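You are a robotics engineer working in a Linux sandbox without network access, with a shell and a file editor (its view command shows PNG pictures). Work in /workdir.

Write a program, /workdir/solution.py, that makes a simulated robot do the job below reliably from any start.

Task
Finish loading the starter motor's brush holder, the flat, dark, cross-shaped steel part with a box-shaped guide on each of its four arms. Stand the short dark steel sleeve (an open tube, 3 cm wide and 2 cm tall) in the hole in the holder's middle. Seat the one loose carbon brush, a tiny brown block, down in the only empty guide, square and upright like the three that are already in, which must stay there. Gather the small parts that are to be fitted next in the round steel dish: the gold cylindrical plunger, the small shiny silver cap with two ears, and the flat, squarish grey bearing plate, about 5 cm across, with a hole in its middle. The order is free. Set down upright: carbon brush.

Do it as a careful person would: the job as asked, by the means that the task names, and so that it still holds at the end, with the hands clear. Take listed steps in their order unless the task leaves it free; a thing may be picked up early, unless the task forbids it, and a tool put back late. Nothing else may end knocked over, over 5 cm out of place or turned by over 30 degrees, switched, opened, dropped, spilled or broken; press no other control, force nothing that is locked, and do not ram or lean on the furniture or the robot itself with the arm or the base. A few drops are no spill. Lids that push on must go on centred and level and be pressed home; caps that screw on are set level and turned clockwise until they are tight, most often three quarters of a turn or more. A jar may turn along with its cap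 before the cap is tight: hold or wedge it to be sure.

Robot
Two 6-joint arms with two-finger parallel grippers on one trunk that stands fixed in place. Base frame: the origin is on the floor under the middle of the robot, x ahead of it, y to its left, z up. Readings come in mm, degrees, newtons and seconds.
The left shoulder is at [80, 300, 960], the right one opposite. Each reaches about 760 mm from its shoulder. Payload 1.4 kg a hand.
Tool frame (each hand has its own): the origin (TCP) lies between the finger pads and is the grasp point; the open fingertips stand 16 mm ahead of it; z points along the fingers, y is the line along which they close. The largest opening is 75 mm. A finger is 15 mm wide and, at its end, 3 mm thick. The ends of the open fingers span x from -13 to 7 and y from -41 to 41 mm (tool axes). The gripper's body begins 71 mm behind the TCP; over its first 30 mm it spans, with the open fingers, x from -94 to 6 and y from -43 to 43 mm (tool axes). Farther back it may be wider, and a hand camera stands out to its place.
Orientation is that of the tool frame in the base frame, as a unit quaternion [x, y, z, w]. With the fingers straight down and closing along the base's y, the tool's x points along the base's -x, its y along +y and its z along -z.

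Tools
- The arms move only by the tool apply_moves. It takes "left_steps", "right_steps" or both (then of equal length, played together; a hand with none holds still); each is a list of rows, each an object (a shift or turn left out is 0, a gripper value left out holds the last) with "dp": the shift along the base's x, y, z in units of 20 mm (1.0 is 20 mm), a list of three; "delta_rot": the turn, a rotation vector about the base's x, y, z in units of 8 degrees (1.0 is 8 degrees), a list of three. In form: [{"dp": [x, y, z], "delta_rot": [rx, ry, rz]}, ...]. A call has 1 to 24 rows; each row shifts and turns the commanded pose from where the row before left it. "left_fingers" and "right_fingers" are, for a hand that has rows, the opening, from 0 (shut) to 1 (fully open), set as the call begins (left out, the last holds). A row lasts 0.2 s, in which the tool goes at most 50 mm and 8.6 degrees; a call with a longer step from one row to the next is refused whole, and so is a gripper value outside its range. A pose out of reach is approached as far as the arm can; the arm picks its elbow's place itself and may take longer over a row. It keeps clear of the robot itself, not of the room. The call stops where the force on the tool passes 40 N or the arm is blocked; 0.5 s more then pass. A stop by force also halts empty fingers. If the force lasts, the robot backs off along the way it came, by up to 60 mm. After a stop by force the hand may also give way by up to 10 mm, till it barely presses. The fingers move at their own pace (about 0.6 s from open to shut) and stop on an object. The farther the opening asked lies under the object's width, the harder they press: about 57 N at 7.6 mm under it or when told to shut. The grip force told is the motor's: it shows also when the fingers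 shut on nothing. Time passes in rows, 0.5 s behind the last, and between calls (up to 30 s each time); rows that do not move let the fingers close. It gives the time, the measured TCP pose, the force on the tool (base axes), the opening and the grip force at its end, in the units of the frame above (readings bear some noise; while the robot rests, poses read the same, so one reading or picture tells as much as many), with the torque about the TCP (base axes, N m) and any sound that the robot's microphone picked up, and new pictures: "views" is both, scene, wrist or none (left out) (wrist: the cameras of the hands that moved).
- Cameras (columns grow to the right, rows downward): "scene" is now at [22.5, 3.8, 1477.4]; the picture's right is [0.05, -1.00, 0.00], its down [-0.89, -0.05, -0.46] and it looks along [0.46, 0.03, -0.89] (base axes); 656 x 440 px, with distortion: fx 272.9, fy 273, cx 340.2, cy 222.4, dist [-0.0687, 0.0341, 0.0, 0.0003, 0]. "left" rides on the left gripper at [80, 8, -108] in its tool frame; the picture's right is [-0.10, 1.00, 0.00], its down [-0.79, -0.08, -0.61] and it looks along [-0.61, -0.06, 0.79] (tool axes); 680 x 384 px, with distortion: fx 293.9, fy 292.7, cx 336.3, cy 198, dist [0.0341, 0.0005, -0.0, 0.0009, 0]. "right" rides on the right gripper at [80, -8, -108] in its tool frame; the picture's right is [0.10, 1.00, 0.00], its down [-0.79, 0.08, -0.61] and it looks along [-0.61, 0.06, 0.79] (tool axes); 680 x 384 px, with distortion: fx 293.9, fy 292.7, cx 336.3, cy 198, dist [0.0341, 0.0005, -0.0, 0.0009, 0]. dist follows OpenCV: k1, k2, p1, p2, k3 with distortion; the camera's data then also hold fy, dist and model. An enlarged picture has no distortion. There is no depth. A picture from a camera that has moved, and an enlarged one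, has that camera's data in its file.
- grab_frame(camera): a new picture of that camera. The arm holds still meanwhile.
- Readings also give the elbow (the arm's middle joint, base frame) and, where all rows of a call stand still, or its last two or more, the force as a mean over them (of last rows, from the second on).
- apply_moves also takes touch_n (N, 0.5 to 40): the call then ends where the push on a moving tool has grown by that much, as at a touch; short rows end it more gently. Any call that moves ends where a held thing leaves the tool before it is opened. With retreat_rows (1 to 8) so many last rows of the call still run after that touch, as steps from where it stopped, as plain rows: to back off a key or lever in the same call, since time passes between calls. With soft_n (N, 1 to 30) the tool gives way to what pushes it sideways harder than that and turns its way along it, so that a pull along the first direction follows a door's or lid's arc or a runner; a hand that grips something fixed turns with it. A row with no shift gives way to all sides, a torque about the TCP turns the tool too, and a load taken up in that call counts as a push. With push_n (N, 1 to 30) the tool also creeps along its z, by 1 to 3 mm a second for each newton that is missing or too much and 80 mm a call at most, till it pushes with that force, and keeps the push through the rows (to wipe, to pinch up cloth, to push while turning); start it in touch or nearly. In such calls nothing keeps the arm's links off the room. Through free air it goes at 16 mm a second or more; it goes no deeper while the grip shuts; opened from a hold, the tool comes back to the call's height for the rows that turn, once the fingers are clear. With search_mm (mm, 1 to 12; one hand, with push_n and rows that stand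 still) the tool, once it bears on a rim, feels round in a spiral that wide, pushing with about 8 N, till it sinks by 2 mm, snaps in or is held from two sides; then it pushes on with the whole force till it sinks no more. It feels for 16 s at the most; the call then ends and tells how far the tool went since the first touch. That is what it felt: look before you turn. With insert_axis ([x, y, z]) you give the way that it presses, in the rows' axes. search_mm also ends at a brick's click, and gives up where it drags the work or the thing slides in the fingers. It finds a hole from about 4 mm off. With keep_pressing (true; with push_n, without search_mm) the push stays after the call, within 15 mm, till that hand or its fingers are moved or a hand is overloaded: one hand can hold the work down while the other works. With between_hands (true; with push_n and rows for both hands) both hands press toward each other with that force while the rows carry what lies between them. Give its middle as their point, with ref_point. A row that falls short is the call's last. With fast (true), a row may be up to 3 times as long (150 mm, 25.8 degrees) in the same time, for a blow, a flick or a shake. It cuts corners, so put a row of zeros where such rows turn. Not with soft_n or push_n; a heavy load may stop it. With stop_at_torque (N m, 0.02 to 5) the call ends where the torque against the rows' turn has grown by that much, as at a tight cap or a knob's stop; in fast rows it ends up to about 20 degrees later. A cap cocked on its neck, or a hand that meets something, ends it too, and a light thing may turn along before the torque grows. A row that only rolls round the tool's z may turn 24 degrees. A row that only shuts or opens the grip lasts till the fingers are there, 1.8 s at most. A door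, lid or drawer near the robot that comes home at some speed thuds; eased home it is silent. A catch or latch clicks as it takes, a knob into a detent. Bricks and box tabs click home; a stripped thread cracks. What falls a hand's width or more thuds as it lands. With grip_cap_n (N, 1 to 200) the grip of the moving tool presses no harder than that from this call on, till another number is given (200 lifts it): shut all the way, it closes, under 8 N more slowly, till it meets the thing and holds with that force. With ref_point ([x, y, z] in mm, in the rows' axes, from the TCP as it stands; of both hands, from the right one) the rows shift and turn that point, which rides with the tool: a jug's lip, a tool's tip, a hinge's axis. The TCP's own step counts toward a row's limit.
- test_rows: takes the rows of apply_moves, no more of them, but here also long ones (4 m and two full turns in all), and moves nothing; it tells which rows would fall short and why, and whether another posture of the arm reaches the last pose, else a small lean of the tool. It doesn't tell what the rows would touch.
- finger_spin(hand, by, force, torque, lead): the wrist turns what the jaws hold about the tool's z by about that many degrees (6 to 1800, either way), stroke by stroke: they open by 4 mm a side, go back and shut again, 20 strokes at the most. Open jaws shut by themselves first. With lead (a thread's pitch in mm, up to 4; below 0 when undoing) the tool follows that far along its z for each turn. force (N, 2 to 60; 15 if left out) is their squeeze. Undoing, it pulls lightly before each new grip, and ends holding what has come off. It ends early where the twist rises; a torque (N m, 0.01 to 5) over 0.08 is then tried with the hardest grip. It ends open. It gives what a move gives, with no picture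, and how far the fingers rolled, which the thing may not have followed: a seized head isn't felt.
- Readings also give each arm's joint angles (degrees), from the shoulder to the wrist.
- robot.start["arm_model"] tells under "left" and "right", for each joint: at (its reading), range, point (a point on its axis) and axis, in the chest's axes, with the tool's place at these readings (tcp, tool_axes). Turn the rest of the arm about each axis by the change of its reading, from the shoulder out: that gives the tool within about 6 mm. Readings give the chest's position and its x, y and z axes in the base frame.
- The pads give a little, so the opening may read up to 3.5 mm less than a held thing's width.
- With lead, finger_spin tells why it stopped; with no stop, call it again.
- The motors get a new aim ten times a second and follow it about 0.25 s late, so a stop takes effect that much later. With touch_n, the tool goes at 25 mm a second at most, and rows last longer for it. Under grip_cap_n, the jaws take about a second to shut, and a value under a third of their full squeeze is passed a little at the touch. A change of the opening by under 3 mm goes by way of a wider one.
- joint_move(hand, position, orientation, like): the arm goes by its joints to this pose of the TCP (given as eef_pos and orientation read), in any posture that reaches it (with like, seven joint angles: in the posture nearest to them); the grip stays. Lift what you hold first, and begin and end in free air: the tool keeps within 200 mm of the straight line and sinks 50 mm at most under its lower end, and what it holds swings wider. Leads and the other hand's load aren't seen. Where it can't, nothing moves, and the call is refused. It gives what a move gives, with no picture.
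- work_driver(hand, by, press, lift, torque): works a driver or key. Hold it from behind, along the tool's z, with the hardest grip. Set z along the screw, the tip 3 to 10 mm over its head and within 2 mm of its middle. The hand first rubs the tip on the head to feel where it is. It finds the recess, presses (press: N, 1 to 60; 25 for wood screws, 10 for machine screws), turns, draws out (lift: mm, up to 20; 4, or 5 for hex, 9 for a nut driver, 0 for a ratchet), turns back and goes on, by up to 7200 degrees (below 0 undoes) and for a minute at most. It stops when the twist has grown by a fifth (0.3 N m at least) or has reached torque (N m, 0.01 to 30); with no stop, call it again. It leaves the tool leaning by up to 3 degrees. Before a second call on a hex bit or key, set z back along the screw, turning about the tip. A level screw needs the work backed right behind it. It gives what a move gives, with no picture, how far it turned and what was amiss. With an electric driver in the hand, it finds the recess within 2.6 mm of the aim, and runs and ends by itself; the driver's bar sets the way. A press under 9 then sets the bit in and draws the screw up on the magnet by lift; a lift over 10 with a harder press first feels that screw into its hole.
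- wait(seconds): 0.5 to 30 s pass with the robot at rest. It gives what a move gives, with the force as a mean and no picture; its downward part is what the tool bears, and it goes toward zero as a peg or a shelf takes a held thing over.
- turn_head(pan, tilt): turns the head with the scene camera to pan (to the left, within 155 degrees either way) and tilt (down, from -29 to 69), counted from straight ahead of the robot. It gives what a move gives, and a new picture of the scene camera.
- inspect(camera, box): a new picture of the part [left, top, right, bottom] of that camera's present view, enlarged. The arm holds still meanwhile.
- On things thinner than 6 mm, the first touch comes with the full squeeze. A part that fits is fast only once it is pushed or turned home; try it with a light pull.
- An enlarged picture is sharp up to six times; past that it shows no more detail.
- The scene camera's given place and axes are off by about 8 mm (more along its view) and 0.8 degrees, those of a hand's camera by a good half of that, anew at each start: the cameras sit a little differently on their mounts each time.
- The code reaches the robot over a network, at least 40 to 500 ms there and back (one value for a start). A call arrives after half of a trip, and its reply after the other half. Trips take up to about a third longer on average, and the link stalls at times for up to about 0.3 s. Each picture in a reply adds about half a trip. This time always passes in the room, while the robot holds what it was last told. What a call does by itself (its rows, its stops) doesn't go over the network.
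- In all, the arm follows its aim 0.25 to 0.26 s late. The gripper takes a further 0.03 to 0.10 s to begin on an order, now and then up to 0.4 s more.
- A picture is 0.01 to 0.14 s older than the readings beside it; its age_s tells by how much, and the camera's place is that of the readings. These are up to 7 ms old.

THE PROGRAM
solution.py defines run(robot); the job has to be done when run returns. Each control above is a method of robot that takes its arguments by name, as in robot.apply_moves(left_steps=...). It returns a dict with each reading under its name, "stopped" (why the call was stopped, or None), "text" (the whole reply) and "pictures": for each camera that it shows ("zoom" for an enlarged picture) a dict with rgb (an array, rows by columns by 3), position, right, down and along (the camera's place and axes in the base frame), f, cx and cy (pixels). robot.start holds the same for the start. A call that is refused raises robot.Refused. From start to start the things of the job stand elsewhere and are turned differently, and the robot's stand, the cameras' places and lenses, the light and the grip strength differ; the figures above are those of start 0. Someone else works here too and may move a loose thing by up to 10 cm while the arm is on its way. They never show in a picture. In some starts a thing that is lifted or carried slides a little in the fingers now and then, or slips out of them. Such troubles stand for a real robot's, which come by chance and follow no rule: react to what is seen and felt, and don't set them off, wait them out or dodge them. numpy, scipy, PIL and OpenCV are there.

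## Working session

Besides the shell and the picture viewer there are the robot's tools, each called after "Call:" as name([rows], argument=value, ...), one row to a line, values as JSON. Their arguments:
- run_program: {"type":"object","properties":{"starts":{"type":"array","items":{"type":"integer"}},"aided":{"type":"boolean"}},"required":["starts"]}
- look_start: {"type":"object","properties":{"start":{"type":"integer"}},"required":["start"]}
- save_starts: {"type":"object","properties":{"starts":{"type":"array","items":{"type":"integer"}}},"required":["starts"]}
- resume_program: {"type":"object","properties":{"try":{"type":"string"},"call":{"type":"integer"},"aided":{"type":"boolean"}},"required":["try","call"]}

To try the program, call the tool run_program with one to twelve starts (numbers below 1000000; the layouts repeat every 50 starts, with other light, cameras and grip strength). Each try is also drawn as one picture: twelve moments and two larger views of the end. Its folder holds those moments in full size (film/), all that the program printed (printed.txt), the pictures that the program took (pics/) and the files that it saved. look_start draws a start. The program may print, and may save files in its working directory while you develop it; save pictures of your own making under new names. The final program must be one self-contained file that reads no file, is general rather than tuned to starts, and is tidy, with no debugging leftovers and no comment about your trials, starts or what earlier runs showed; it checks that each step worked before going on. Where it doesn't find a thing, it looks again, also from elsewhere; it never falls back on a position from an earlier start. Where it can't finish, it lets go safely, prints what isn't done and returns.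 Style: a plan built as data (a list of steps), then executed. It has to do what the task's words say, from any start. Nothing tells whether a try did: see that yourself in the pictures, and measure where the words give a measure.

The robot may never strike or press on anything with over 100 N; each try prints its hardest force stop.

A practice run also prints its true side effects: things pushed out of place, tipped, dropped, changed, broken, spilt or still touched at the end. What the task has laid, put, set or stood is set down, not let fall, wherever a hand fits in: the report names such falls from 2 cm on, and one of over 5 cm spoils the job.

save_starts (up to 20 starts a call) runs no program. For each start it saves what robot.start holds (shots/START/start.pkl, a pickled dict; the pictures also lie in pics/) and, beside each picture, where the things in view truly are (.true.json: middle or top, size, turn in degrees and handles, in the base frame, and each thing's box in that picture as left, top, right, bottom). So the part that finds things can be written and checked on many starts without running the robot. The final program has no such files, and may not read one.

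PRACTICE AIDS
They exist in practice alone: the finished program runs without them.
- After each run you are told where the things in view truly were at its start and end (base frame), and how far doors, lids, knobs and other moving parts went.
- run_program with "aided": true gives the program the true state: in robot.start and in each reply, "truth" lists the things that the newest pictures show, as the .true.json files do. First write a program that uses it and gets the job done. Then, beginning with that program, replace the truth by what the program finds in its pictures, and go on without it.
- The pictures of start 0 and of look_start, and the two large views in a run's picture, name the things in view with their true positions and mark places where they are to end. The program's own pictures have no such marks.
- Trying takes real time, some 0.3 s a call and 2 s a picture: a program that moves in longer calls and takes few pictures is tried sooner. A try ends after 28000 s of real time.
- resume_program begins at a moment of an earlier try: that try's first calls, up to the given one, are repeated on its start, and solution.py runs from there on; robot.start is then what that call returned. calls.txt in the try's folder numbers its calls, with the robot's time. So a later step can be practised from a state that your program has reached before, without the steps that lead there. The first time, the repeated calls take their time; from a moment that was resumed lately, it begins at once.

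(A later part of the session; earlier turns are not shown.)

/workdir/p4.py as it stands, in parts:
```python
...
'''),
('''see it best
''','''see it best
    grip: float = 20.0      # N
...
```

```bash
cd /workdir && cat ed.py build.py fake.py
```

```text
def sub(f,*pairs):
    f='/workdir/src/'+f;s=open(f).read()
    for a,b in pairs:
        assert s.count(a)==1,(f,s.count(a),a);s=s.replace(a,b)
    open(f,'w').write(s)
def between(f,a,b,new):
    f='/workdir/src/'+f;s=open(f).read();i=s.index(a);j=s.index(b,i+1) if b else len(s)
    open(f,'w').write(s[:i]+new+s[j:])
import glob,sys
final='final' in sys.argv
out=''
for f in sorted(glob.glob('/workdir/src/*.py')):
    if final and 'dbg' in f: continue
    out+=''.join(l for l in open(f) if not (final and '#dbg' in l)).rstrip('\n')+'\n\n'
out=out.rstrip('\n')+'\n'
if final: out=out.replace('import time\n','')
for a in sys.argv[1:]:
    if a.endswith('.py'): out+='\n'+open(a).read()
compile(out,'solution.py','exec');open('/workdir/solution.py','w').write(out);print(out.count('\n'),'lines')
# offline dry run: ideal arm, true places, no pictures -> tests planner and motion code
from dev import *
import json,sys
class Fake:
    class Refused(Exception):pass
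    def __init__(s,S):
        s.start=S;s.T={h:pose(S[h+'_eef_pos'],Rotation.from_quat(S[h+'_orientation']).as_matrix()) for h in('left','right')};s.w={h:75 for h in s.T};s.rows=0;s.calls=0;s.held=0
        s.C={h:Chain(S,h) for h in s.T};s.min3=99
    def apply_moves(s,**kw):
        h='left' if 'left_steps' in kw else 'right';assert 1<=len(kw[h+'_steps'])<=24;s.calls+=1
        for r in kw[h+'_steps']:
            st=np.r_[np.array(r['dp'])*20,np.array(r['delta_rot'])*8];assert np.linalg.norm(st[:3])<=50 and np.linalg.norm(st[3:])<=8.6
            s.T[h]=nudged(s.T[h],st);s.rows+=1;q=s.C[h].inverse(s.T[h]);s.min3=min(s.min3,q[2])
        if h+'_fingers' in kw:s.w[h]=max(kw[h+'_fingers']*75,s.held)
        return {h+'_eef_pos':s.T[h][:3,3],h+'_orientation':Rotation.from_matrix(s.T[h][:3,:3]).as_quat(),h+'_gripper_width':s.w[h],'stopped':None}
def truth(n):
    tr={}
    for f in glob.glob(f'shots/{n}/pics/*.true.json'):
        J=json.load(open(f));J=J if isinstance(J,list) else J.get('things',J)
        for x in J:tr[x['name']]=x
    return tr
if __name__=='__main__':
  Arm.PLAY=Arm.PLAY*0
  Workshop.take_bearings=lambda *a:None;Workshop.sight=lambda *a:True;Carry.look_at_load=lambda s:None
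  Carry.insert=lambda s:s.arm.land(s.goal(-3))
  lines=[]
  import dev
  dev.note=lambda *a,**k:lines.append(a) if a[0]=='route' else None
  for n in map(int,sys.argv[1:]):
    S=pickle.load(open(f'shots/{n}/start.pkl','rb'));tr=truth(n)
    if any(TRUE_NAME[k] not in tr for k in KINDS):print(n,'not all shown');continue
    R=Fake(S);shop=Workshop(R);shop.map=type("M",(),dict(is_clear=lambda s,p:np.ones(len(p),bool)))();shop.park();t=time.time();out=[]
    for a in shop.arms:a.calibrated=True
    for k in KINDS:x=tr[TRUE_NAME[k]];T=on_bench(*x['centre'][:2],x.get('yaw',0));shop.put(k,shop.oriented(k,None,T) if k is DISH else T)
    for step in PLAN:
        for _ in range(3):
            c=Carry(shop,step.kind)
            try:
                c.reach_for(step.seats,[]);R.held=c.grasp.width;c.take();c.bring();c.set_down();R.held=0;c.let_go();a=lines[-1]
                out.append(f"{a[1].split()[-1][:5]}:{a[3][0]}{a[5]}/{a[2]:.1f}"+('' if c.seat.base else '>'))
                if c.seat.base:break
            except Setback as e:out.append('!'+str(e));break
    print(n,*out,f'| {R.calls}c j3>{R.min3:.0f} {time.time()-t:.0f}s',all(s.done(shop) for s in PLAN))
```

```bash
cd /workdir && cp -r src src_ctx7 && grep -n "it best" src/44_parts.py && sed -i "s/('''see it best/('''sees it best/; s/''','''see it best/''','''sees it best/" p4.py && python p4.py; grep -n GRIP_N src/*; python build.py
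```

```text
133:    lean: float = 0.0       # of the fingers, at which they hold it and the camera sees it best
1938 lines
```

```bash
cd /workdir && cat src/10_geom.py src/20_view.py src/30_shape.py src/40_fit.py src/42_search.py
```

```text
import time
from contextlib import suppress
from dataclasses import dataclass, replace
from functools import cache
from itertools import combinations, product

import cv2
import numpy as np
from scipy.ndimage import binary_fill_holes
from scipy.spatial import ConvexHull
from scipy.spatial.transform import Rotation

BENCH_Z = 800.0
UP = np.array([0.0, 0.0, 1.0])


# ---------------------------------------------------------------- geometry

def unit(v):
    v = np.asarray(v, float)
    return v / (np.linalg.norm(v, axis=-1, keepdims=True) + 1e-12)


def rot(vec_deg):
    return cv2.Rodrigues(np.radians(np.asarray(vec_deg, float)))[0]


def rotvec(R):
    return Rotation.from_matrix(R).as_rotvec(degrees=True)


def pose(p=(0, 0, 0), R=np.eye(3)):
    T = np.eye(4)
    T[:3, :3], T[:3, 3] = R, p
    return T


def inv(T):
    return pose(-T[:3, :3].T @ T[:3, 3], T[:3, :3].T)


def apply(T, points):
    return np.asarray(points, float) @ T[:3, :3].T + T[:3, 3]


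def shifted(T, by):
    return pose(T[:3, 3] + by, T[:3, :3])


def nudged(T, step):
    """T shifted by step[:3] and turned about its own origin by step[3:], both in outer axes."""
    return pose(T[:3, 3] + step[:3], rot(step[3:]) @ T[:3, :3])


def turned(T, pivot, by):
    """T turned about the pivot, by a rotation vector in outer axes."""
    return pose(pivot, rot(by)) @ pose(-pivot) @ T


def gap(A, B):
    """The step that nudges B onto A."""
    return np.r_[A[:3, 3] - B[:3, 3], rotvec(A[:3, :3] @ B[:3, :3].T)]


def on_bench(x, y, yaw=0.0):
    return pose((x, y, BENCH_Z), rot((0, 0, yaw)))


def heading(v):
    return np.degrees(np.arctan2(v[1], v[0]))


def wrap(angle, period=360.0):
    return (angle + period / 2) % period - period / 2


def angle_between(a, b):
    return np.degrees(np.arccos(np.clip(unit(a) @ unit(b), -1, 1)))


def apart(a, b):
    return float(np.hypot(a[0] - b[0], a[1] - b[1]))


# ---------------------------------------------------------------- pictures

class View:
    """An undistorted picture with its camera's pose T."""

    def __init__(self, picture):
        self.K = np.array([[picture["f"], 0, picture["cx"]],
                           [0, picture.get("fy", picture["f"]), picture["cy"]], [0, 0, 1.0]])
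        self.rgb = np.ascontiguousarray(picture["rgb"])
        if picture.get("dist") is not None:
            self.rgb = cv2.undistort(self.rgb, self.K, np.asarray(picture["dist"], float))
        axes = np.array([picture["right"], picture["down"], picture["along"]]).T
        self.told = pose(picture["position"], Rotation.from_matrix(axes).as_matrix())
        self.T = self.told
        self.size = self.rgb.shape[1::-1]
        self.log = np.log(self.rgb.astype(np.float32) + 15)
        self.bench = np.median(self.log[::6, ::6], (0, 1))
        self._slopes = {}

    @property
    def eye(self):
        return self.T[:3, 3]

    def project(self, points):
        p = apply(inv(self.T), points) @ self.K.T
        return p[..., :2] / np.maximum(p[..., 2:], 1e-6)

    def inside(self, uv, margin=3):
        return np.all((uv > margin) & (uv < np.array(self.size) - 1 - margin), axis=-1)

    def scale(self, point):
        """Pixels per mm at that point."""
        return self.K[0, 0] / max(apply(inv(self.T), point)[2], 20.0)

    def on_plane(self, uv, z):
        uv = np.asarray(uv, float)
        ray = np.concatenate([uv, np.ones_like(uv[..., :1])], -1) @ np.linalg.inv(self.K).T @ self.T[:3, :3].T
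        return self.eye + ray * ((z - self.eye[2]) / np.minimum(ray[..., 2:], -1e-6))

    def plane_map(self, corner, z, mm):
        """Homography from a top view (rows along x, columns along y, mm per pixel) to this picture."""
        grid = np.array([[0, mm, corner[0]], [mm, 0, corner[1]], [0, 0, z], [0, 0, 1.0]])
        return self.K @ (inv(self.T) @ grid)[:3]

    def top_view(self, image, corner, shape, z=BENCH_Z, mm=1.0):
        return cv2.warpPerspective(image, self.plane_map(corner, z, mm), tuple(shape[::-1]),
                                   flags=cv2.INTER_LINEAR | cv2.WARP_INVERSE_MAP)

    def slopes(self, sigma):
        """Column and row derivatives of the log colours."""
        if sigma not in self._slopes:
            soft = cv2.GaussianBlur(self.log, (0, 0), sigma)
            self._slopes[sigma] = [cv2.Scharr(soft, cv2.CV_32F, *d) / 32 for d in ((1, 0), (0, 1))]
        return self._slopes[sigma]

    def colour(self, points):
        """Mean log colour at those of the points that the picture shows."""
        uv = self.project(np.atleast_2d(points))
        uv = uv[self.inside(uv, 0)]
        return sample(self.log, uv[None])[0].mean(0) if len(uv) else np.full(3, np.nan)


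def sample(image, uv):
    uv = uv.astype(np.float32)
    return cv2.remap(image, uv[..., 0], uv[..., 1], cv2.INTER_LINEAR, borderMode=cv2.BORDER_REPLICATE)


def disc(radius):
    return cv2.getStructuringElement(cv2.MORPH_ELLIPSE, (2 * radius + 1,) * 2)


class Camera:
    def __init__(self, robot, name):
        picture = robot.start["pictures"][name]
        self.robot, self.name, self.first = robot, name, View(picture)
        self.dist = np.asarray(picture["dist"], float)

    def frame(self):
        return View(self.robot.grab_frame(camera=self.name)["pictures"][self.name])

    def zoom(self, T, centre, span):
        """An enlarged picture of span mm round the centre, with the camera at T."""
        K, size, local = self.first.K, np.array(self.first.size), apply(inv(T), centre)
        uv = cv2.projectPoints(local[None], np.zeros(3), np.zeros(3), K, self.dist)[0].ravel()
        half = size / 2 / np.clip(size[1] * local[2] / (K[0, 0] * span), 1.1, 6)
        uv = np.clip(uv, half, size - half)
        box = np.round(np.r_[uv - half, uv + half]).astype(int).tolist()
        return View(self.robot.inspect(camera=self.name, box=box)["pictures"]["zoom"])

# ---------------------------------------------------------------- wire models

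class Shape:
    """The edges of a thing, and convex solids that hide the edges behind them."""

    def __init__(self, spacing):
        self.spacing = spacing
        self.points, self.tangents, self.bright = np.zeros((3, 0, 3))
        self.solids, self.limbs = [], []

    def _add(self, points, tangents, bright=(0, 0, 0)):
        self.points = np.vstack([self.points, points])
        self.tangents = np.vstack([self.tangents, unit(np.broadcast_to(tangents, points.shape))])
        self.bright = np.vstack([self.bright, np.broadcast_to(bright, points.shape)])

    def _stations(self, length):
        n = max(1, round(length / self.spacing))
        return ((np.arange(n) + 0.5) / n)[:, None]

    def line(self, a, b, bright=(0, 0, 0)):
        """bright points to the edge's brighter side, where that is known."""
        a, b = np.asarray(a, float), np.asarray(b, float)
        self._add(a + self._stations(np.linalg.norm(b - a)) * (b - a), b - a, bright)

    def path(self, corners, closed=False):
        for a, b in zip(corners, list(corners[1:]) + list(corners[:1]) * closed):
            self.line(a, b)

    def ring(self, r, centre, bright=0, span=(0, 360), T=np.eye(4)):
        """A circle about the z of T; bright is 1 if it is brighter outside, -1 if inside."""
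        a = np.radians(span[0] + (span[1] - span[0]) * self._stations(np.radians(span[1] - span[0]) * r))
        out = np.c_[np.cos(a), np.sin(a), 0 * a] @ T[:3, :3].T
        self._add(apply(T, centre) + r * out, np.cross(T[:3, 2], out), bright * out)

    def solid(self, corners):
        self.solids.append(np.unique(ConvexHull(corners).equations.round(5), axis=0))

    def block(self, lo, hi, T=np.eye(4)):
        self.solid(apply(T, list(product(*zip(lo, hi)))))

    def box(self, lo, hi, T=np.eye(4)):
        self.block(lo, hi, T)
        for a, b in combinations(product(*zip(lo, hi)), 2):
            if np.count_nonzero(np.subtract(a, b)) == 1:
                self.line(apply(T, a), apply(T, b))

    def drum(self, r0, z0, r1, z1, T=np.eye(4)):
        """A solid of revolution about the z of T; its outline counts as an edge."""
        a = np.radians(np.arange(0, 360, 15))
        self.solid(apply(T, np.vstack([np.c_[r * np.cos(a), r * np.sin(a), z + 0 * a] for r, z in ((r0, z0), (r1, z1))])))
        self.limbs.append((r0, z0, r1, z1, T))

    def wall(self, inner, outer):
        """A round wall between two lines (radius, height), open in its middle."""
        for a in range(0, 360, 20):
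            self.solid([rot((0, 0, a + b)) @ (r, 0, z) for r, z in inner + outer for b in (-11, 0, 11)])

    def outline(self, eye):
        """The edges with the outlines of the drums, hidden or not, from an eye in the thing's frame."""
        parts = [(self.points, self.tangents, self.bright)]
        for r0, z0, r1, z1, T in self.limbs:
            e = apply(inv(T), eye)
            reach = (r0 + (r1 - r0) * (e[2] - z0) / (z1 - z0)) / max(np.hypot(*e[:2]), 1e-6)
            for side in (-1, 1) if abs(reach) < 0.9 else ():
                a = np.arctan2(e[1], e[0]) + side * np.arccos(reach)
                lo, hi = apply(T, [(r * np.cos(a), r * np.sin(a), z) for r, z in ((r0, z0), (r1, z1))])
                points = lo + self._stations(abs(z1 - z0)) * (hi - lo)
                parts.append((points, np.broadcast_to(unit(hi - lo), points.shape), 0 * points))
        return [np.vstack(column) for column in zip(*parts)]

    def hides(self, points, eye, margin=-0.2):
        """Which points have a solid, grown by margin, between them and the eye."""
        hidden = np.zeros(len(points), bool)
        for planes in self.solids:
            start = points @ planes[:, :3].T + planes[:, 3] - margin
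            rate = (eye - points) @ planes[:, :3].T
            t = -start / np.where(np.abs(rate) < 1e-9, 1e-9, rate)
            enter = np.where(rate <= -1e-9, t, 0).max(1)
            hidden |= np.maximum(enter, 0) < np.where(rate > -1e-9, t, 1).min(1)
        return hidden

    def seen(self, T, eye, others=()):
        """Places, directions and bright sides of the visible edges, with the thing at T."""
        local = apply(inv(T), eye)
        points, tangents, bright = self.outline(local)
        keep = ~self.hides(points, local)
        points = apply(T, points)
        for shape, at in others:
            keep &= ~shape.hides(apply(inv(at), points), apply(inv(at), eye), 0.4)
        return points[keep], tangents[keep] @ T[:3, :3].T, bright[keep] @ T[:3, :3].T


# ---------------------------------------------------------------- fitting models to pictures

EDGE_SLOPE = 0.035      # change of log brightness per pixel at which an edge counts half


def edge_offsets(view, points, tangents, bright, reach):
    """For each edge point, the picture's best edge within reach mm across it.

    Gives which points are in view, their normals, the offsets (pixels) and the edges' quality (0 to 1)."""
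    uv = view.project(points)
    along = view.project(points + 0.05 * tangents) - uv
    scale = view.scale(points.mean(0))
    keep = view.inside(uv) & (np.linalg.norm(along, axis=1) > 0.012 * scale)
    if not keep.any():
        return keep, np.zeros((0, 2)), np.zeros(0), np.zeros(0)
    uv, along = uv[keep], unit(along[keep])
    normal = along @ np.array([[0, 1.0], [-1, 0]])
    sign = np.sign(np.sum((view.project(points[keep] + 0.05 * bright[keep]) - uv) * normal, 1).round(4))

    width = max(reach * scale, 1.5)
    steps = np.arange(-np.ceil(2 * width) - 1, np.ceil(2 * width) + 2) / 2
    line = uv[:, None] + steps[:, None] * normal[:, None]
    spread = np.linspace(-1, 1, 5) * np.clip(0.5 * scale, 1, 5)
    du, dv = [np.mean([sample(g, line + s * along[:, None]) for s in spread], 0) for g in view.slopes(0.8)]
    across = du * normal[:, None, :1] + dv * normal[:, None, 1:]
    lengthwise = du * along[:, None, :1] + dv * along[:, None, 1:]
    power, stray = (across ** 2).mean(2), (lengthwise ** 2).mean(2)
    quality = power / (power + 6 * stray + EDGE_SLOPE ** 2)
    quality *= np.where(sign[:, None] * across.mean(2) < 0, 0.2, 1)
    peak = (power[:, 1:-1] >= power[:, :-2]) & (power[:, 1:-1] > power[:, 2:])
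    merit = quality[:, 1:-1] * peak
    best = (merit * power[:, 1:-1] ** 0.1 * np.exp(-(steps[1:-1] / width) ** 2)).argmax(1)
    rows = np.arange(len(uv))
    a, b, c = (np.sqrt(power[rows, best + k]) for k in range(3))
    between = np.clip(0.5 * (a - c) / np.minimum(a - 2 * b + c, -1e-9), -0.5, 0.5)
    return keep, normal, steps[best + 1] + between / 2, merit[rows, best]


def pixel_rates(view, points, normal, pivot):
    """How far each point moves along its normal per mm and degree of a nudge about the pivot."""
    local = apply(inv(view.T), points)
    n = normal * np.diag(view.K)[:2]
    push = np.c_[n, -np.sum(n * local[:, :2], 1) / local[:, 2]] / local[:, 2:] @ view.T[:3, :3].T
    return np.c_[push, np.radians(np.cross(points - pivot, push))]


@dataclass
class Fit:
    T: np.ndarray
    score: float        # share of the visible edges that the picture bears out
    shown: float        # length of the visible edges, mm

    @property
    def p(self):
        return self.T[:3, 3]

    @property
    def yaw(self):
        return heading(self.T[:3, 0])


def fit_shape(view, shape, T, slack, reaches, others=(), prior=None, axes=np.eye(3)):
    """Moves the shape from T onto the picture's edges, looking as far as each of reaches (mm) in turn.

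    slack tells how far (mm, degrees) it is likely to lie from the prior, along and about the axes."""
    prior = T if prior is None else prior
    frame = np.kron(np.eye(2), axes)
    stiffness = frame @ np.diag(np.asarray(slack, float) ** -2) @ frame.T
    score = shown = 0.0
    for reach in reaches:
        points, tangents, bright = shape.seen(T, view.eye, others)
        if len(points) < 8:
            return Fit(T, 0.0, 0.0)
        keep, normal, offset, quality = edge_offsets(view, points, tangents, bright, reach)
        if keep.sum() < 8:
            return Fit(T, 0.0, 0.0)
        scale = view.scale(T[:3, 3])
        rates = pixel_rates(view, points[keep], normal, T[:3, 3])
        width = max(0.4 * reach * scale, 0.7)
        step, pull = np.zeros(6), stiffness @ gap(prior, T)
        for _ in range(4):
            weight = quality / (1 + ((offset - rates @ step) / width) ** 2) ** 2 / (3 * width) ** 2
            step = np.linalg.solve(rates.T * weight @ rates + stiffness, rates.T * weight @ offset + pull)
        T = nudged(T, step)
        tolerance = max(0.25 * scale, 0.9)
        score = float(np.mean(quality * np.exp(-0.5 * ((offset - rates @ step) / tolerance) ** 2)))
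        shown = keep.sum() * shape.spacing
    return Fit(T, score, shown)


def best_fit(view, shape, starts, *how, **more):
    return max((fit_shape(view, shape, T, *how, **more) for T in starts), key=lambda fit: fit.score)

def edge_field(view, corner, shape, z, mm):
    """The picture's sharp edges seen from above, as vectors of twice their angle, mm per pixel."""
    middle = [*(np.asarray(corner) + np.asarray(shape) * mm / 2), z]
    fine = int(np.clip(round(view.scale(middle) * mm), 1, 6))
    start, size = np.asarray(corner) - mm * (fine - 1) / (2 * fine), np.asarray(shape) * fine
    top = cv2.GaussianBlur(view.top_view(view.log, start, size, z, mm / fine), (0, 0), 0.7)
    top -= cv2.GaussianBlur(top, (0, 0), 2.5)
    known = cv2.erode(view.top_view(np.ones(view.size[::-1], np.uint8), start, size, z, mm / fine), np.ones((13, 13)))
    dy, dx = (cv2.Scharr(top, cv2.CV_32F, *d) / 32 for d in ((1, 0), (0, 1)))
    power = (dx * dx + dy * dy).mean(2)
    field = np.dstack([(dx * dx - dy * dy).mean(2), 2 * (dx * dy).mean(2)]) * (known / (power + EDGE_SLOPE ** 2))[..., None]
    return cv2.GaussianBlur(cv2.resize(field, tuple(shape[::-1]), interpolation=cv2.INTER_AREA) * fine, (0, 0), 1.0)


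def stencil(view, shape, T, centre, z, mm, half, others):
    """What edge_field would show round the centre of the shape at T, and the area that it covers."""
    points, tangents, _ = shape.seen(T, view.eye, others)
    flat, ahead = (view.on_plane(view.project(p), z)[:, :2] for p in (points, points + 0.1 * tangents))
    cells = np.clip(np.round((flat - centre[:2]) / mm).astype(int) + half, 0, 2 * half)
    d = (ahead - flat) * 10
    length = np.linalg.norm(d, axis=1)[:, None] + 1e-6
    field, area = np.zeros((2 * half + 1,) * 2 + (2,), np.float32), np.zeros((2 * half + 1,) * 2, np.float32)
    np.add.at(field, tuple(cells.T), np.c_[d[:, 1] ** 2 - d[:, 0] ** 2, -2 * d[:, 0] * d[:, 1]] / length)
    field = cv2.GaussianBlur(field, (0, 0), 1.0)
    size = np.linalg.norm(field, axis=2, keepdims=True)
    field /= np.sqrt(size + 0.3 * size.max() + 1e-6)
    if len(cells):
        cv2.fillConvexPoly(area, cv2.convexHull(cells[:, ::-1].astype(np.int32)), 1.0)
    return field / (np.linalg.norm(field) + 1e-6), cv2.dilate(area, np.ones((7, 7)))


def sweep(view, shape, rests, centre, reach, mm, others=(), count=3):
    """Tries the shape in each of its resting poses everywhere within reach of centre, on a floor at that height.

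    Gives the count best matches and their poses, at places or in poses well apart."""
    middle = apply(rests[0], shape.points).mean(0)
    z, span = centre[2] + middle[2], round(reach / mm)
    slant = apart(view.eye, centre) / max(view.eye[2] - z, 40.0)
    half = int(max(np.max(np.hypot(p[:, 0], p[:, 1]) + slant * np.abs(p[:, 2] - middle[2]) * 1.2)
                   for p in (apply(rest, shape.points) for rest in rests)) / mm) + 5
    corner = np.asarray(centre[:2], float) - (span + half) * mm
    field = edge_field(view, corner, (2 * (span + half) + 1,) * 2, z, mm)
    energy = (field ** 2).sum(2)
    if energy.max() < 0.02:
        return []
    poses, matches = [shifted(rest, centre) for rest in rests], []
    for T in poses:
        pattern, area = stencil(view, shape, T, centre, z, mm, half, others)
        around = np.maximum(cv2.matchTemplate(energy, area, cv2.TM_CCORR), 0) + 0.01 * area.sum()
        matches.append(cv2.matchTemplate(field, pattern, cv2.TM_CCORR) / np.sqrt(around + 1e-6))
    matches, found = np.array(matches), []
    for _ in range(count):
        k, i, j = np.unravel_index(matches.argmax(), matches.shape)
        found.append((matches[k, i, j], shifted(poses[k], ((i - span) * mm, (j - span) * mm, 0))))
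        alike = [np.trace(rest[:3, :3].T @ rests[k][:3, :3]) > 2.8 for rest in rests]
        matches[alike, max(i - 4, 0):i + 5, max(j - 4, 0):j + 5] = -1
    return found
```

```bash
cd /workdir && cat src/44_parts.py src/45_map.py
```

```text
# ---------------------------------------------------------------- the things of the job (mm, origin under the middle)

RIM_Z, GUIDE_FLOOR_Z, DISH_FLOOR_Z = 13, 3, 13
GUIDE = pose((26, 0, GUIDE_FLOOR_Z))        # where a brush sits in the guide on the holder's x axis
PIGTAIL = np.array([(3.1, 0.6, 8.6), (2.8, 0.9, 10.2), (2.1, 1.5, 11.2), (1.2, 2.1, 11.7), (0.2, 2.7, 11.9),
                    (-1.0, 3.2, 11.9), (-2.2, 3.5, 11.9)])
RED, YELLOW, BRIGHT = np.array([1, -0.5, -0.5]), np.array([0.5, 0.5, -1]), np.full(3, 1 / 3)


def spin(degrees):
    return pose(R=rot((0, 0, degrees)))


def circle(r, z, count=12):
    return np.array([apply(spin(a), (r, 0, z)) for a in np.arange(count) * 360 / count])


def holder_shape():
    shape, floor = Shape(1.2), 3.3
    near, back, far, inner, outer = 15.84, 35.42, 36.8, 7.04, 8.5
    for T in map(spin, (0, 90, 180, 270)):
        def edge(a, b, bright=(0, 0, 0)):
            shape.line(apply(T, a), apply(T, b), apply(T, bright))

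        shape.block((back, -outer, 0), (far, outer, RIM_Z), T)
        edge((far, -outer, RIM_Z), (far, outer, RIM_Z), (-1, 0, 0))
        edge((back, -inner, RIM_Z), (back, inner, RIM_Z), (1, 0, 0))
        edge((far, -outer, floor), (far, outer, floor))
        for s in (-1, 1):
            shape.block((near, s * inner, 0), (far, s * outer, RIM_Z), T)
            edge((near, s * outer, RIM_Z), (far, s * outer, RIM_Z), (0, -s, 0))
            edge((near, s * inner, RIM_Z), (back, s * inner, RIM_Z), (0, s, 0))
            edge((near, s * outer, floor), (far, s * outer, floor))
            for x in (near, far):
                edge((x, s * outer, floor), (x, s * outer, RIM_Z))
        shape.ring(1.85, (18.1, 18.1, 4.3), -1, T=T)
        shape.ring(16.75, (0, 0, floor), span=(32, 58), T=T)
        shape.ring(32.7, (0, 0, 2.0), span=(17, 73), T=T)
    return shape


def brush_shape():
    shape = Shape(0.6)
    shape.box((-5.4, -5.5, 0.3), (5.4, 5.5, 7.5))
    return shape


def sleeve_shape():
    shape = Shape(1.2)
    shape.wall(((12.6, 0.6), (12.6, 17.5)), ((15.3, 0.6), (15.3, 17.5)))
    shape.limbs.append((15.35, 0.6, 15.35, 17.5, np.eye(4)))
    for z, bright in ((0.6, 0), (17.5, 1)):
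        shape.ring(15.35, (0, 0, z))
        shape.ring(12.35, (0, 0, z), bright)
    return shape


def cap_shape():
    shape, flange, corner = Shape(1.0), 1.5, 61.0
    shape.drum(10.9, flange, 10.9, 11.6)
    shape.drum(10.9, 11.6, 9.4, 13.1)
    shape.ring(10.9, (0, 0, flange))
    shape.ring(10.9, (0, 0, 11.6), -1)
    shape.ring(9.4, (0, 0, 13.1))
    shape.ring(9.7, (0, 0, 0), 1)
    for T in map(spin, (0, 180)):
        shape.ring(1.8, (17.5, 0, flange), 1, T=T)
        shape.ring(4.45, (17.5, 0, flange), span=(-corner, corner), T=T)
        shape.ring(12.95, (0, 0, flange), span=(corner, 180 - corner), T=T)
        for out in (rot((0, 0, corner))[:, 0], rot((0, 0, -corner))[:, 0]):
            shape.line(apply(T, 12.95 * out + flange * UP), apply(T, 4.45 * out + (17.5, 0, flange)))
    shape.solid([(0.93 * x, 0.93 * y, z) for x, y, _ in shape.points for z in (0.05, flange - 0.05)])
    return shape


def plate_shape():
    shape, top = Shape(1.3), 2.9
    outline = [(-24.4, -16), (-22.7, -19.8), (-18.6, -21.5), (18.6, -21.5), (22.7, -19.8), (24.4, -16), (24.4, 11.2),
               (21.8, 16), (14.7, 20.6), (11.7, 21.5), (-18.6, 21.5), (-22.7, 19.8), (-24.4, 16)]
    shape.solid([(x, y, z) for x, y in outline for z in (0.05, top - 0.05)])
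    for z in (0, top):
        shape.path([(x, y, z) for x, y in outline], closed=True)
        for x, y in ((-19.3, 13.5), (-17.6, -14.5), (15.5, -15.5)):
            shape.ring(1.6, (x, y, z), 1)
    for r, z, bright in ((15.9, top, 0), (13.5, 5.5, 0), (9.0, 5.5, 0), (6.2, 4.1, 1), (6.2, 0, 1)):
        shape.ring(r, (1.5, 2.5, z), bright)
    shape.box((-24.5, -4.2, top), (-22.6, 15.0, 9.0))
    return shape


def plunger_shape():
    shape, axis = Shape(1.3), pose((0, 0, 9.6), rot((0, 90, 0)))
    for r, a, b in ((9.4, -0.9, 35.6), (9.9, -6.7, -0.9), (4.8, -15.8, -6.7), (7.7, -20.5, -15.8)):
        shape.drum(r, a, r, b, axis)
        shape.ring(r, (0, 0, a), T=axis)
        shape.ring(r, (0, 0, b), T=axis)
    shape.box((-35.8, -4.1, 8.7), (-20.5, 4.1, 10.5))
    return shape


def dish_shape():
    shape = Shape(4.0)
    shape.ring(74.0, (0, 0, 41.5))
    shape.ring(63.0, (0, 0, 13.0))
    shape.wall(((64, 5), (70.5, 37)), ((65, 5), (71.5, 37)))
    return shape


@dataclass(eq=False)
class Lie:
    """A way of resting on a floor. Its own frame is level, on the floor under the thing's middle."""
    headings: range         # those that look different
    pinches: list = ()      # the point between the fingertips, the heading along which they close, and the width there
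    tip: float = 0.0        # the thing's turn from upright, about the frame's y
    roll: float = 0.0       # and before that about its own axis

    @property
    def turn(self):
        return rot((0, self.tip, 0)) @ rot((0, 0, self.roll))


@dataclass(eq=False)
class Kind:
    """How a thing looks, lies and is held. The first of its lies is upright."""
    name: str
    shape: Shape
    height: float
    grain: float            # mm per cell of the search for it
    clarity: float          # the usual score of a good fit in a close-up
    lies: list
    mark: tuple = None      # points on it, a colour, and by how much they stand out from the bench in that colour
    lean: float = 0.0       # of the fingers, at which they hold it and the camera sees it best
    grip: float = 20.0      # N

    def __post_init__(self):
        flat = self.shape.points[:, :2]
        outline = np.vstack([flat[ConvexHull(flat).vertices], [0, 0]])
        self.radius = np.linalg.norm(outline, axis=1).max()
        self.bulk = np.array([(x, y, z) for x, y in outline for z in (0, self.height)])

    def middle(self, T):
        return apply(T, self.height / 2 * UP)

    def covers(self, T, point):
        """Whether the point lies over the thing, or within a few mm of it."""
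        return np.hypot(*(apply(inv(T), point)[:2] / (self.bulk[:, :2].max(0) + 2))) < 1

    def grounded(self, R):
        """The thing's pose when turned so and touching a floor at the origin, under its middle."""
        T = pose(R=R) @ pose(-self.height / 2 * UP)
        return shifted(T, (self.height / 2 if R[2, 2] > 0.9999 else -apply(T, self.shape.points)[:, 2].min()) * UP)

    def resting(self, lie):
        """The thing's pose in the frame of the lie."""
        return self.grounded(lie.turn)

    def rests(self, lies, facing=0.0, cant=0.0):
        """The thing's poses in those lies, at all headings; with a cant, leaning by so much to any side."""
        cants = [rot(cant * circle(1, 0, 6)[k]) for k in range(6 if cant else 1)]
        return [self.grounded(R @ rot((0, 0, facing + a)) @ lie.turn) for lie in lies for a in lie.headings for R in cants]

    def lie(self, T):
        """The lie that is nearest to the pose."""
        return min(self.lies, key=lambda lie: angle_between(lie.turn[2], T[2, :3]))

    def footing(self, T):
        """The level frame of that lie."""
        T = T @ inv(self.resting(self.lie(T)))
        return pose(T[:3, 3], rot((0, 0, heading(T[:3, 0]))))

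    def settled(self, T, floor):
        """The pose in which it comes to rest from T on a floor of that height."""
        footing = self.footing(T)
        return shifted(footing, (floor - footing[2, 3]) * UP) @ self.resting(self.lie(T))

    def tint(self, view, T):
        """How far (0 to 1) the picture shows the thing's telltale colour; the dish mirrors too much for it to tell."""
        if self.mark is None or self.footing(T)[2, 3] > BENCH_Z + 8 or (T[2, 2] < 0.5 and self is not BRUSH):
            return 1.0
        points, colour, contrast = self.mark
        return float(np.clip(np.nan_to_num((view.colour(apply(T, points)) - view.bench) @ colour / contrast), 0, 1))


def pinches(point, closings, width):
    return [(point, closing, width) for closing in closings]


ALL_ROUND, HALF_ROUND, LENGTHWISE, CROSSWISE = range(0, 360, 15), range(-90, 90, 15), (0, 180), (90, 270)
PLATE_PINCHES = pinches((0, 0, 0), CROSSWISE, 43) + pinches((0, 2, 0), LENGTHWISE, 48.9)

HOLDER = Kind("brush holder", holder_shape(), RIM_Z, 1.3, 0.72, [Lie(range(-42, 48, 6))])
DISH = Kind("dish", dish_shape(), 42, 2.5, 0.5, [Lie(range(1))])
PLUNGER = Kind("plunger", plunger_shape(), 19.5, 1.3, 0.44, [Lie(range(0, 360, 6), pinches((11, 0, 4), CROSSWISE, 18.8))],
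               ([(x, 0, 12) for x in range(5, 32, 4)], YELLOW, 0.4))
PLATE = Kind("bearing plate", plate_shape(), 9, 1.1, 0.6,
             [Lie(range(0, 360, 8), PLATE_PINCHES), Lie(range(0, 360, 8), PLATE_PINCHES, 175)])
CAP = Kind("cap", cap_shape(), 13, 0.9, 0.52,
           [Lie(HALF_ROUND, pinches((0, 0, 3.5), ALL_ROUND, 21.8)), Lie(HALF_ROUND, pinches((0, 0, 5), CROSSWISE, 25.9), 180),
            *(Lie(ALL_ROUND, pinches((0, 0, 9), LENGTHWISE, 13.5), 101, roll) for roll in (-61, 61))],
           (circle(5, 13), BRIGHT, 0.6))
SLEEVE = Kind("sleeve", sleeve_shape(), 18, 0.9, 0.65,
              [Lie(range(1), pinches((0, 0, 13.2), ALL_ROUND, 30.6)), Lie(HALF_ROUND, pinches((2, 0, 9), CROSSWISE, 30.6), 90)],
              (circle(5, 17), -BRIGHT, 0.3), -25, 45)
BRUSH = Kind("carbon brush", brush_shape(), 13, 0.6, 0.72,
             [Lie(ALL_ROUND, pinches((0, 0, 4.5), LENGTHWISE + CROSSWISE, 11.5)),
              *(Lie(ALL_ROUND, pinches((-1.5, 0, 2), CROSSWISE, 11.5), 90, roll) for roll in (0, 90, 180, 270))],
             (PIGTAIL, RED, 0.45), -30)
BASES = (HOLDER, DISH)
KINDS = BASES + (PLUNGER, PLATE, CAP, SLEEVE, BRUSH)


def recognise(kind, windows, rests, slack=(0.3, 0.3), others=(), count=4, allowed=lambda T: True):
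    """The best fit of the kind in any window (a view, a point on a floor and the reach round it), and that view.

    rests are the poses to try; slack is the doubt about its height (mm) and tilt (degrees). The score counts the telltale colour in."""
    hits = []
    for view, centre, reach in windows:
        mm = max(kind.grain, 0.9 / view.scale(centre))
        found = sweep(view, kind.shape, rests, centre, reach, mm, others, count)
        hits += [(match * (0.5 + kind.tint(view, T)), T, view, mm) for match, T in found if allowed(T)]
    best = Fit(np.eye(4), 0.0, 0.0), None
    for _, T, view, mm in sorted(hits, key=lambda hit: -hit[0])[:3 * count]:
        fit = fit_shape(view, kind.shape, T, (5, 5, *slack, slack[1], 8), mm * np.array([1.6, 1.2, 1, 0.7, 0.5]), others)
        fit.score *= 0.4 + 0.6 * kind.tint(view, fit.T)
        if fit.score > best[0].score:
            best = fit, view
    return best

# ---------------------------------------------------------------- the bench's own pattern as a map

class BenchMap:
    """A top view of the bench: where it is clear, and its mottling, by which a hand camera finds its true pose."""
    CORNER, SHAPE, PATCH = np.array([200, -620]), (580, 1240), 16

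    def __init__(self, views):
        total, self.cover = np.zeros(self.SHAPE + (2,), np.float32), np.zeros(self.SHAPE, np.float32)
        for view in views:
            pattern, known = self.pattern(view, np.ones(view.size[::-1], np.uint8))
            total += pattern
            self.cover += known
        self.image = total / np.maximum(self.cover, 1)[..., None]
        _, labels, stats, _ = cv2.connectedComponentsWithStats(cv2.erode(1 - self.marks(views), disc(9)))
        bare = cv2.dilate(np.uint8(labels == 1 + stats[1:, cv2.CC_STAT_AREA].argmax()), disc(9))
        self.clear = np.uint8(binary_fill_holes(bare))      # the bare bench and what stands free on it
        self.fringed = cv2.morphologyEx(np.pad(self.clear, 95), cv2.MORPH_CLOSE, disc(90))[95:-95, 95:-95]
        self.stains = np.zeros_like(self.clear)             # marks that belong to the bench

    def marks(self, views):
        """Where the pictures show something else than the bench's soft mottling."""
        total, cover = np.zeros(self.SHAPE + (4,), np.float32), np.zeros(self.SHAPE + (1,), np.float32)
        for view in views:
            sharp = np.sqrt(sum(((a - b) ** 2).mean(2) for a, b in zip(view.slopes(0.8), view.slopes(2.5))))
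            known = cv2.erode(view.top_view(np.ones_like(sharp), self.CORNER, self.SHAPE), disc(3))[..., None]
            total += view.top_view(np.dstack([sharp, view.log]), self.CORNER, self.SHAPE) * known
            cover += known
        top = cv2.GaussianBlur(total / np.maximum(cover, 0.01), (0, 0), 1.2)
        top -= np.median(top[180:380, 400:840], (0, 1))
        return np.uint8((top[..., 0] > 0.022) | (np.abs(top[..., 1:].mean(2)) > 1) | (np.ptp(top[..., 1:], axis=2) > 0.4))

    def cells(self, points):
        """Columns and rows."""
        return np.clip(np.round(np.atleast_2d(points)[:, :2] - self.CORNER), 0, np.array(self.SHAPE) - 1).astype(np.int32)[:, ::-1]

    def shadow(self, points, eye):
        """What a body with those corners stands on or hides from the eye, widened by a margin."""
        hidden = eye + (points - eye) * (BENCH_Z - eye[2]) / (points[:, 2:] - eye[2])
        hull = cv2.convexHull(self.cells(np.vstack([points, hidden])))
        return cv2.dilate(cv2.fillConvexPoly(np.zeros(self.SHAPE, np.uint8), hull, 1), disc(4))

    def is_clear(self, points):
        column, row = self.cells(points).T
        return self.clear[row, column] > 0

    def blobs(self, marks):
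        """The middle and the reach of each cluster of marks, the largest first."""
        count, labels = cv2.connectedComponents(cv2.dilate(marks, disc(4)))
        clusters = sorted((np.argwhere((labels == k) & (marks > 0)) for k in range(1, count)), key=len, reverse=True)
        return [(np.r_[self.CORNER + (cells.min(0) + cells.max(0)) / 2, BENCH_Z], np.ptp(cells, axis=0).max() / 2 + 12)
                for cells in clusters if len(cells) > 60]

    def pattern(self, view, mask):
        """Local contrast in brightness and hue, seen from above, and where it is known."""
        known = cv2.erode(view.top_view(mask, self.CORNER, self.SHAPE), np.ones((3, 3))).astype(np.float32)
        top = view.top_view(cv2.GaussianBlur(view.log, (0, 0), 0.7), self.CORNER, self.SHAPE)
        top = np.dstack([top.mean(2), 2 * (top[..., 0] - top[..., 2])]) * known[..., None]
        fine, wide = (cv2.GaussianBlur(top, (0, 0), s) / (cv2.GaussianBlur(known, (0, 0), s)[..., None] + 1e-4)
                      for s in (1.5, 6))
        return np.tanh((fine - wide) / 0.06) * known[..., None], known

    def matches(self, view, mask, reach):
        """Bench points, and the pixels at which the view shows them."""
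        pattern, known = self.pattern(view, mask)
        half, edge = self.PATCH, self.PATCH + reach
        whole = cv2.erode(known * np.minimum(self.cover, 1), np.ones((2 * half + 1,) * 2))
        spots = np.argwhere(whole[edge:-edge:10, edge:-edge:10] > 0) * 10 + edge
        to_picture = view.plane_map(self.CORNER, BENCH_Z, 1.0)
        points, pixels = [], []
        for i, j in spots[np.linspace(0, len(spots) - 1, min(len(spots), 300)).astype(int)]:
            match = cv2.matchTemplate(self.image[i - edge:i + edge + 1, j - edge:j + edge + 1],
                                      pattern[i - half:i + half + 1, j - half:j + half + 1], cv2.TM_CCORR_NORMED)
            _, best, _, (b, a) = cv2.minMaxLoc(match)
            if best > 0.4 and 0 < a < 2 * reach and 0 < b < 2 * reach:
                fine = [0.5 * (lo - hi) / min(lo - 2 * best + hi, -1e-6)
                        for lo, hi in (match[a - 1:a + 2:2, b], match[a, b - 1:b + 2:2])]
                points.append([*(self.CORNER + (i + a - reach, j + b - reach) + fine), BENCH_Z])
                u = to_picture @ (j, i, 1)
                pixels.append(u[:2] / u[2])
        return np.array(points), np.array(pixels)

    def locate(self, view, mask, pivot, covariance):
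        """How to nudge the view about the pivot onto the pattern, and the information (inverse covariance) in that.

        covariance tells how far off the view may be. None if the pattern isn't found."""
        start, step, prior = view.T, np.zeros(6), np.linalg.inv(covariance)
        lever = np.sqrt(np.trace(covariance[:3, :3])) + 3 * np.sqrt(np.trace(covariance[3:, 3:]))
        for reach in (int(np.clip(2 * lever, 7, 36)), 4):
            points, pixels = self.matches(view, mask, reach)
            if len(points) < 15:
                break
            points, pixels = np.repeat(points, 2, 0), pixels.ravel()
            normals = np.tile(np.eye(2), (len(points) // 2, 1))
            tolerance = np.array([0.45 * view.scale(p) for p in points]) + 0.15
            for attempt in range(4):
                rates = -pixel_rates(view, points, normals, pivot + step[:3]) / tolerance[:, None]
                miss = (pixels - view.project(points[::2]).ravel()) / tolerance + rates @ step
                if attempt == 0 and reach > 4:
                    step = consensus(rates, miss, prior)
                weight = np.repeat((1 + ((miss - rates @ step) ** 2).reshape(-1, 2).sum(1) / 2) ** -2, 2)
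                information = rates.T * weight @ rates / 3
                evidence = rates.T * weight @ miss / 3
                step = np.linalg.solve(information + prior, evidence)
                view.T = nudged(pose(pivot), step) @ pose(-pivot) @ start
        view.T = start
        if len(points) < 30 or weight.sum() < max(30, 0.2 * len(weight)) or step @ prior @ step > 40:
            return None
        self.stats = weight.sum() / 2, len(weight) / 2, step @ prior @ step  #dbg
        return np.linalg.solve(information + 1e-6 * prior, evidence), information


def consensus(rates, miss, prior):
    """The step that explains most of the matches (pairs of rows), from those that a few of them suggest."""
    rng = np.random.default_rng(0)
    best, most = np.zeros(6), 0.0
    for _ in range(150):
        rows = (2 * rng.integers(len(miss) // 2, size=(3, 1)) + [0, 1]).ravel()
        for _ in range(2):
            step = np.linalg.solve(rates[rows].T @ rates[rows] + prior, rates[rows].T @ miss[rows])
            agree = ((miss - rates @ step) ** 2).reshape(-1, 2).sum(1) < 9
            rows = np.repeat(agree, 2)
        merit = agree.sum() - 0.3 * step @ prior @ step
        if merit > most:
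            best, most = step, merit
    return best
```

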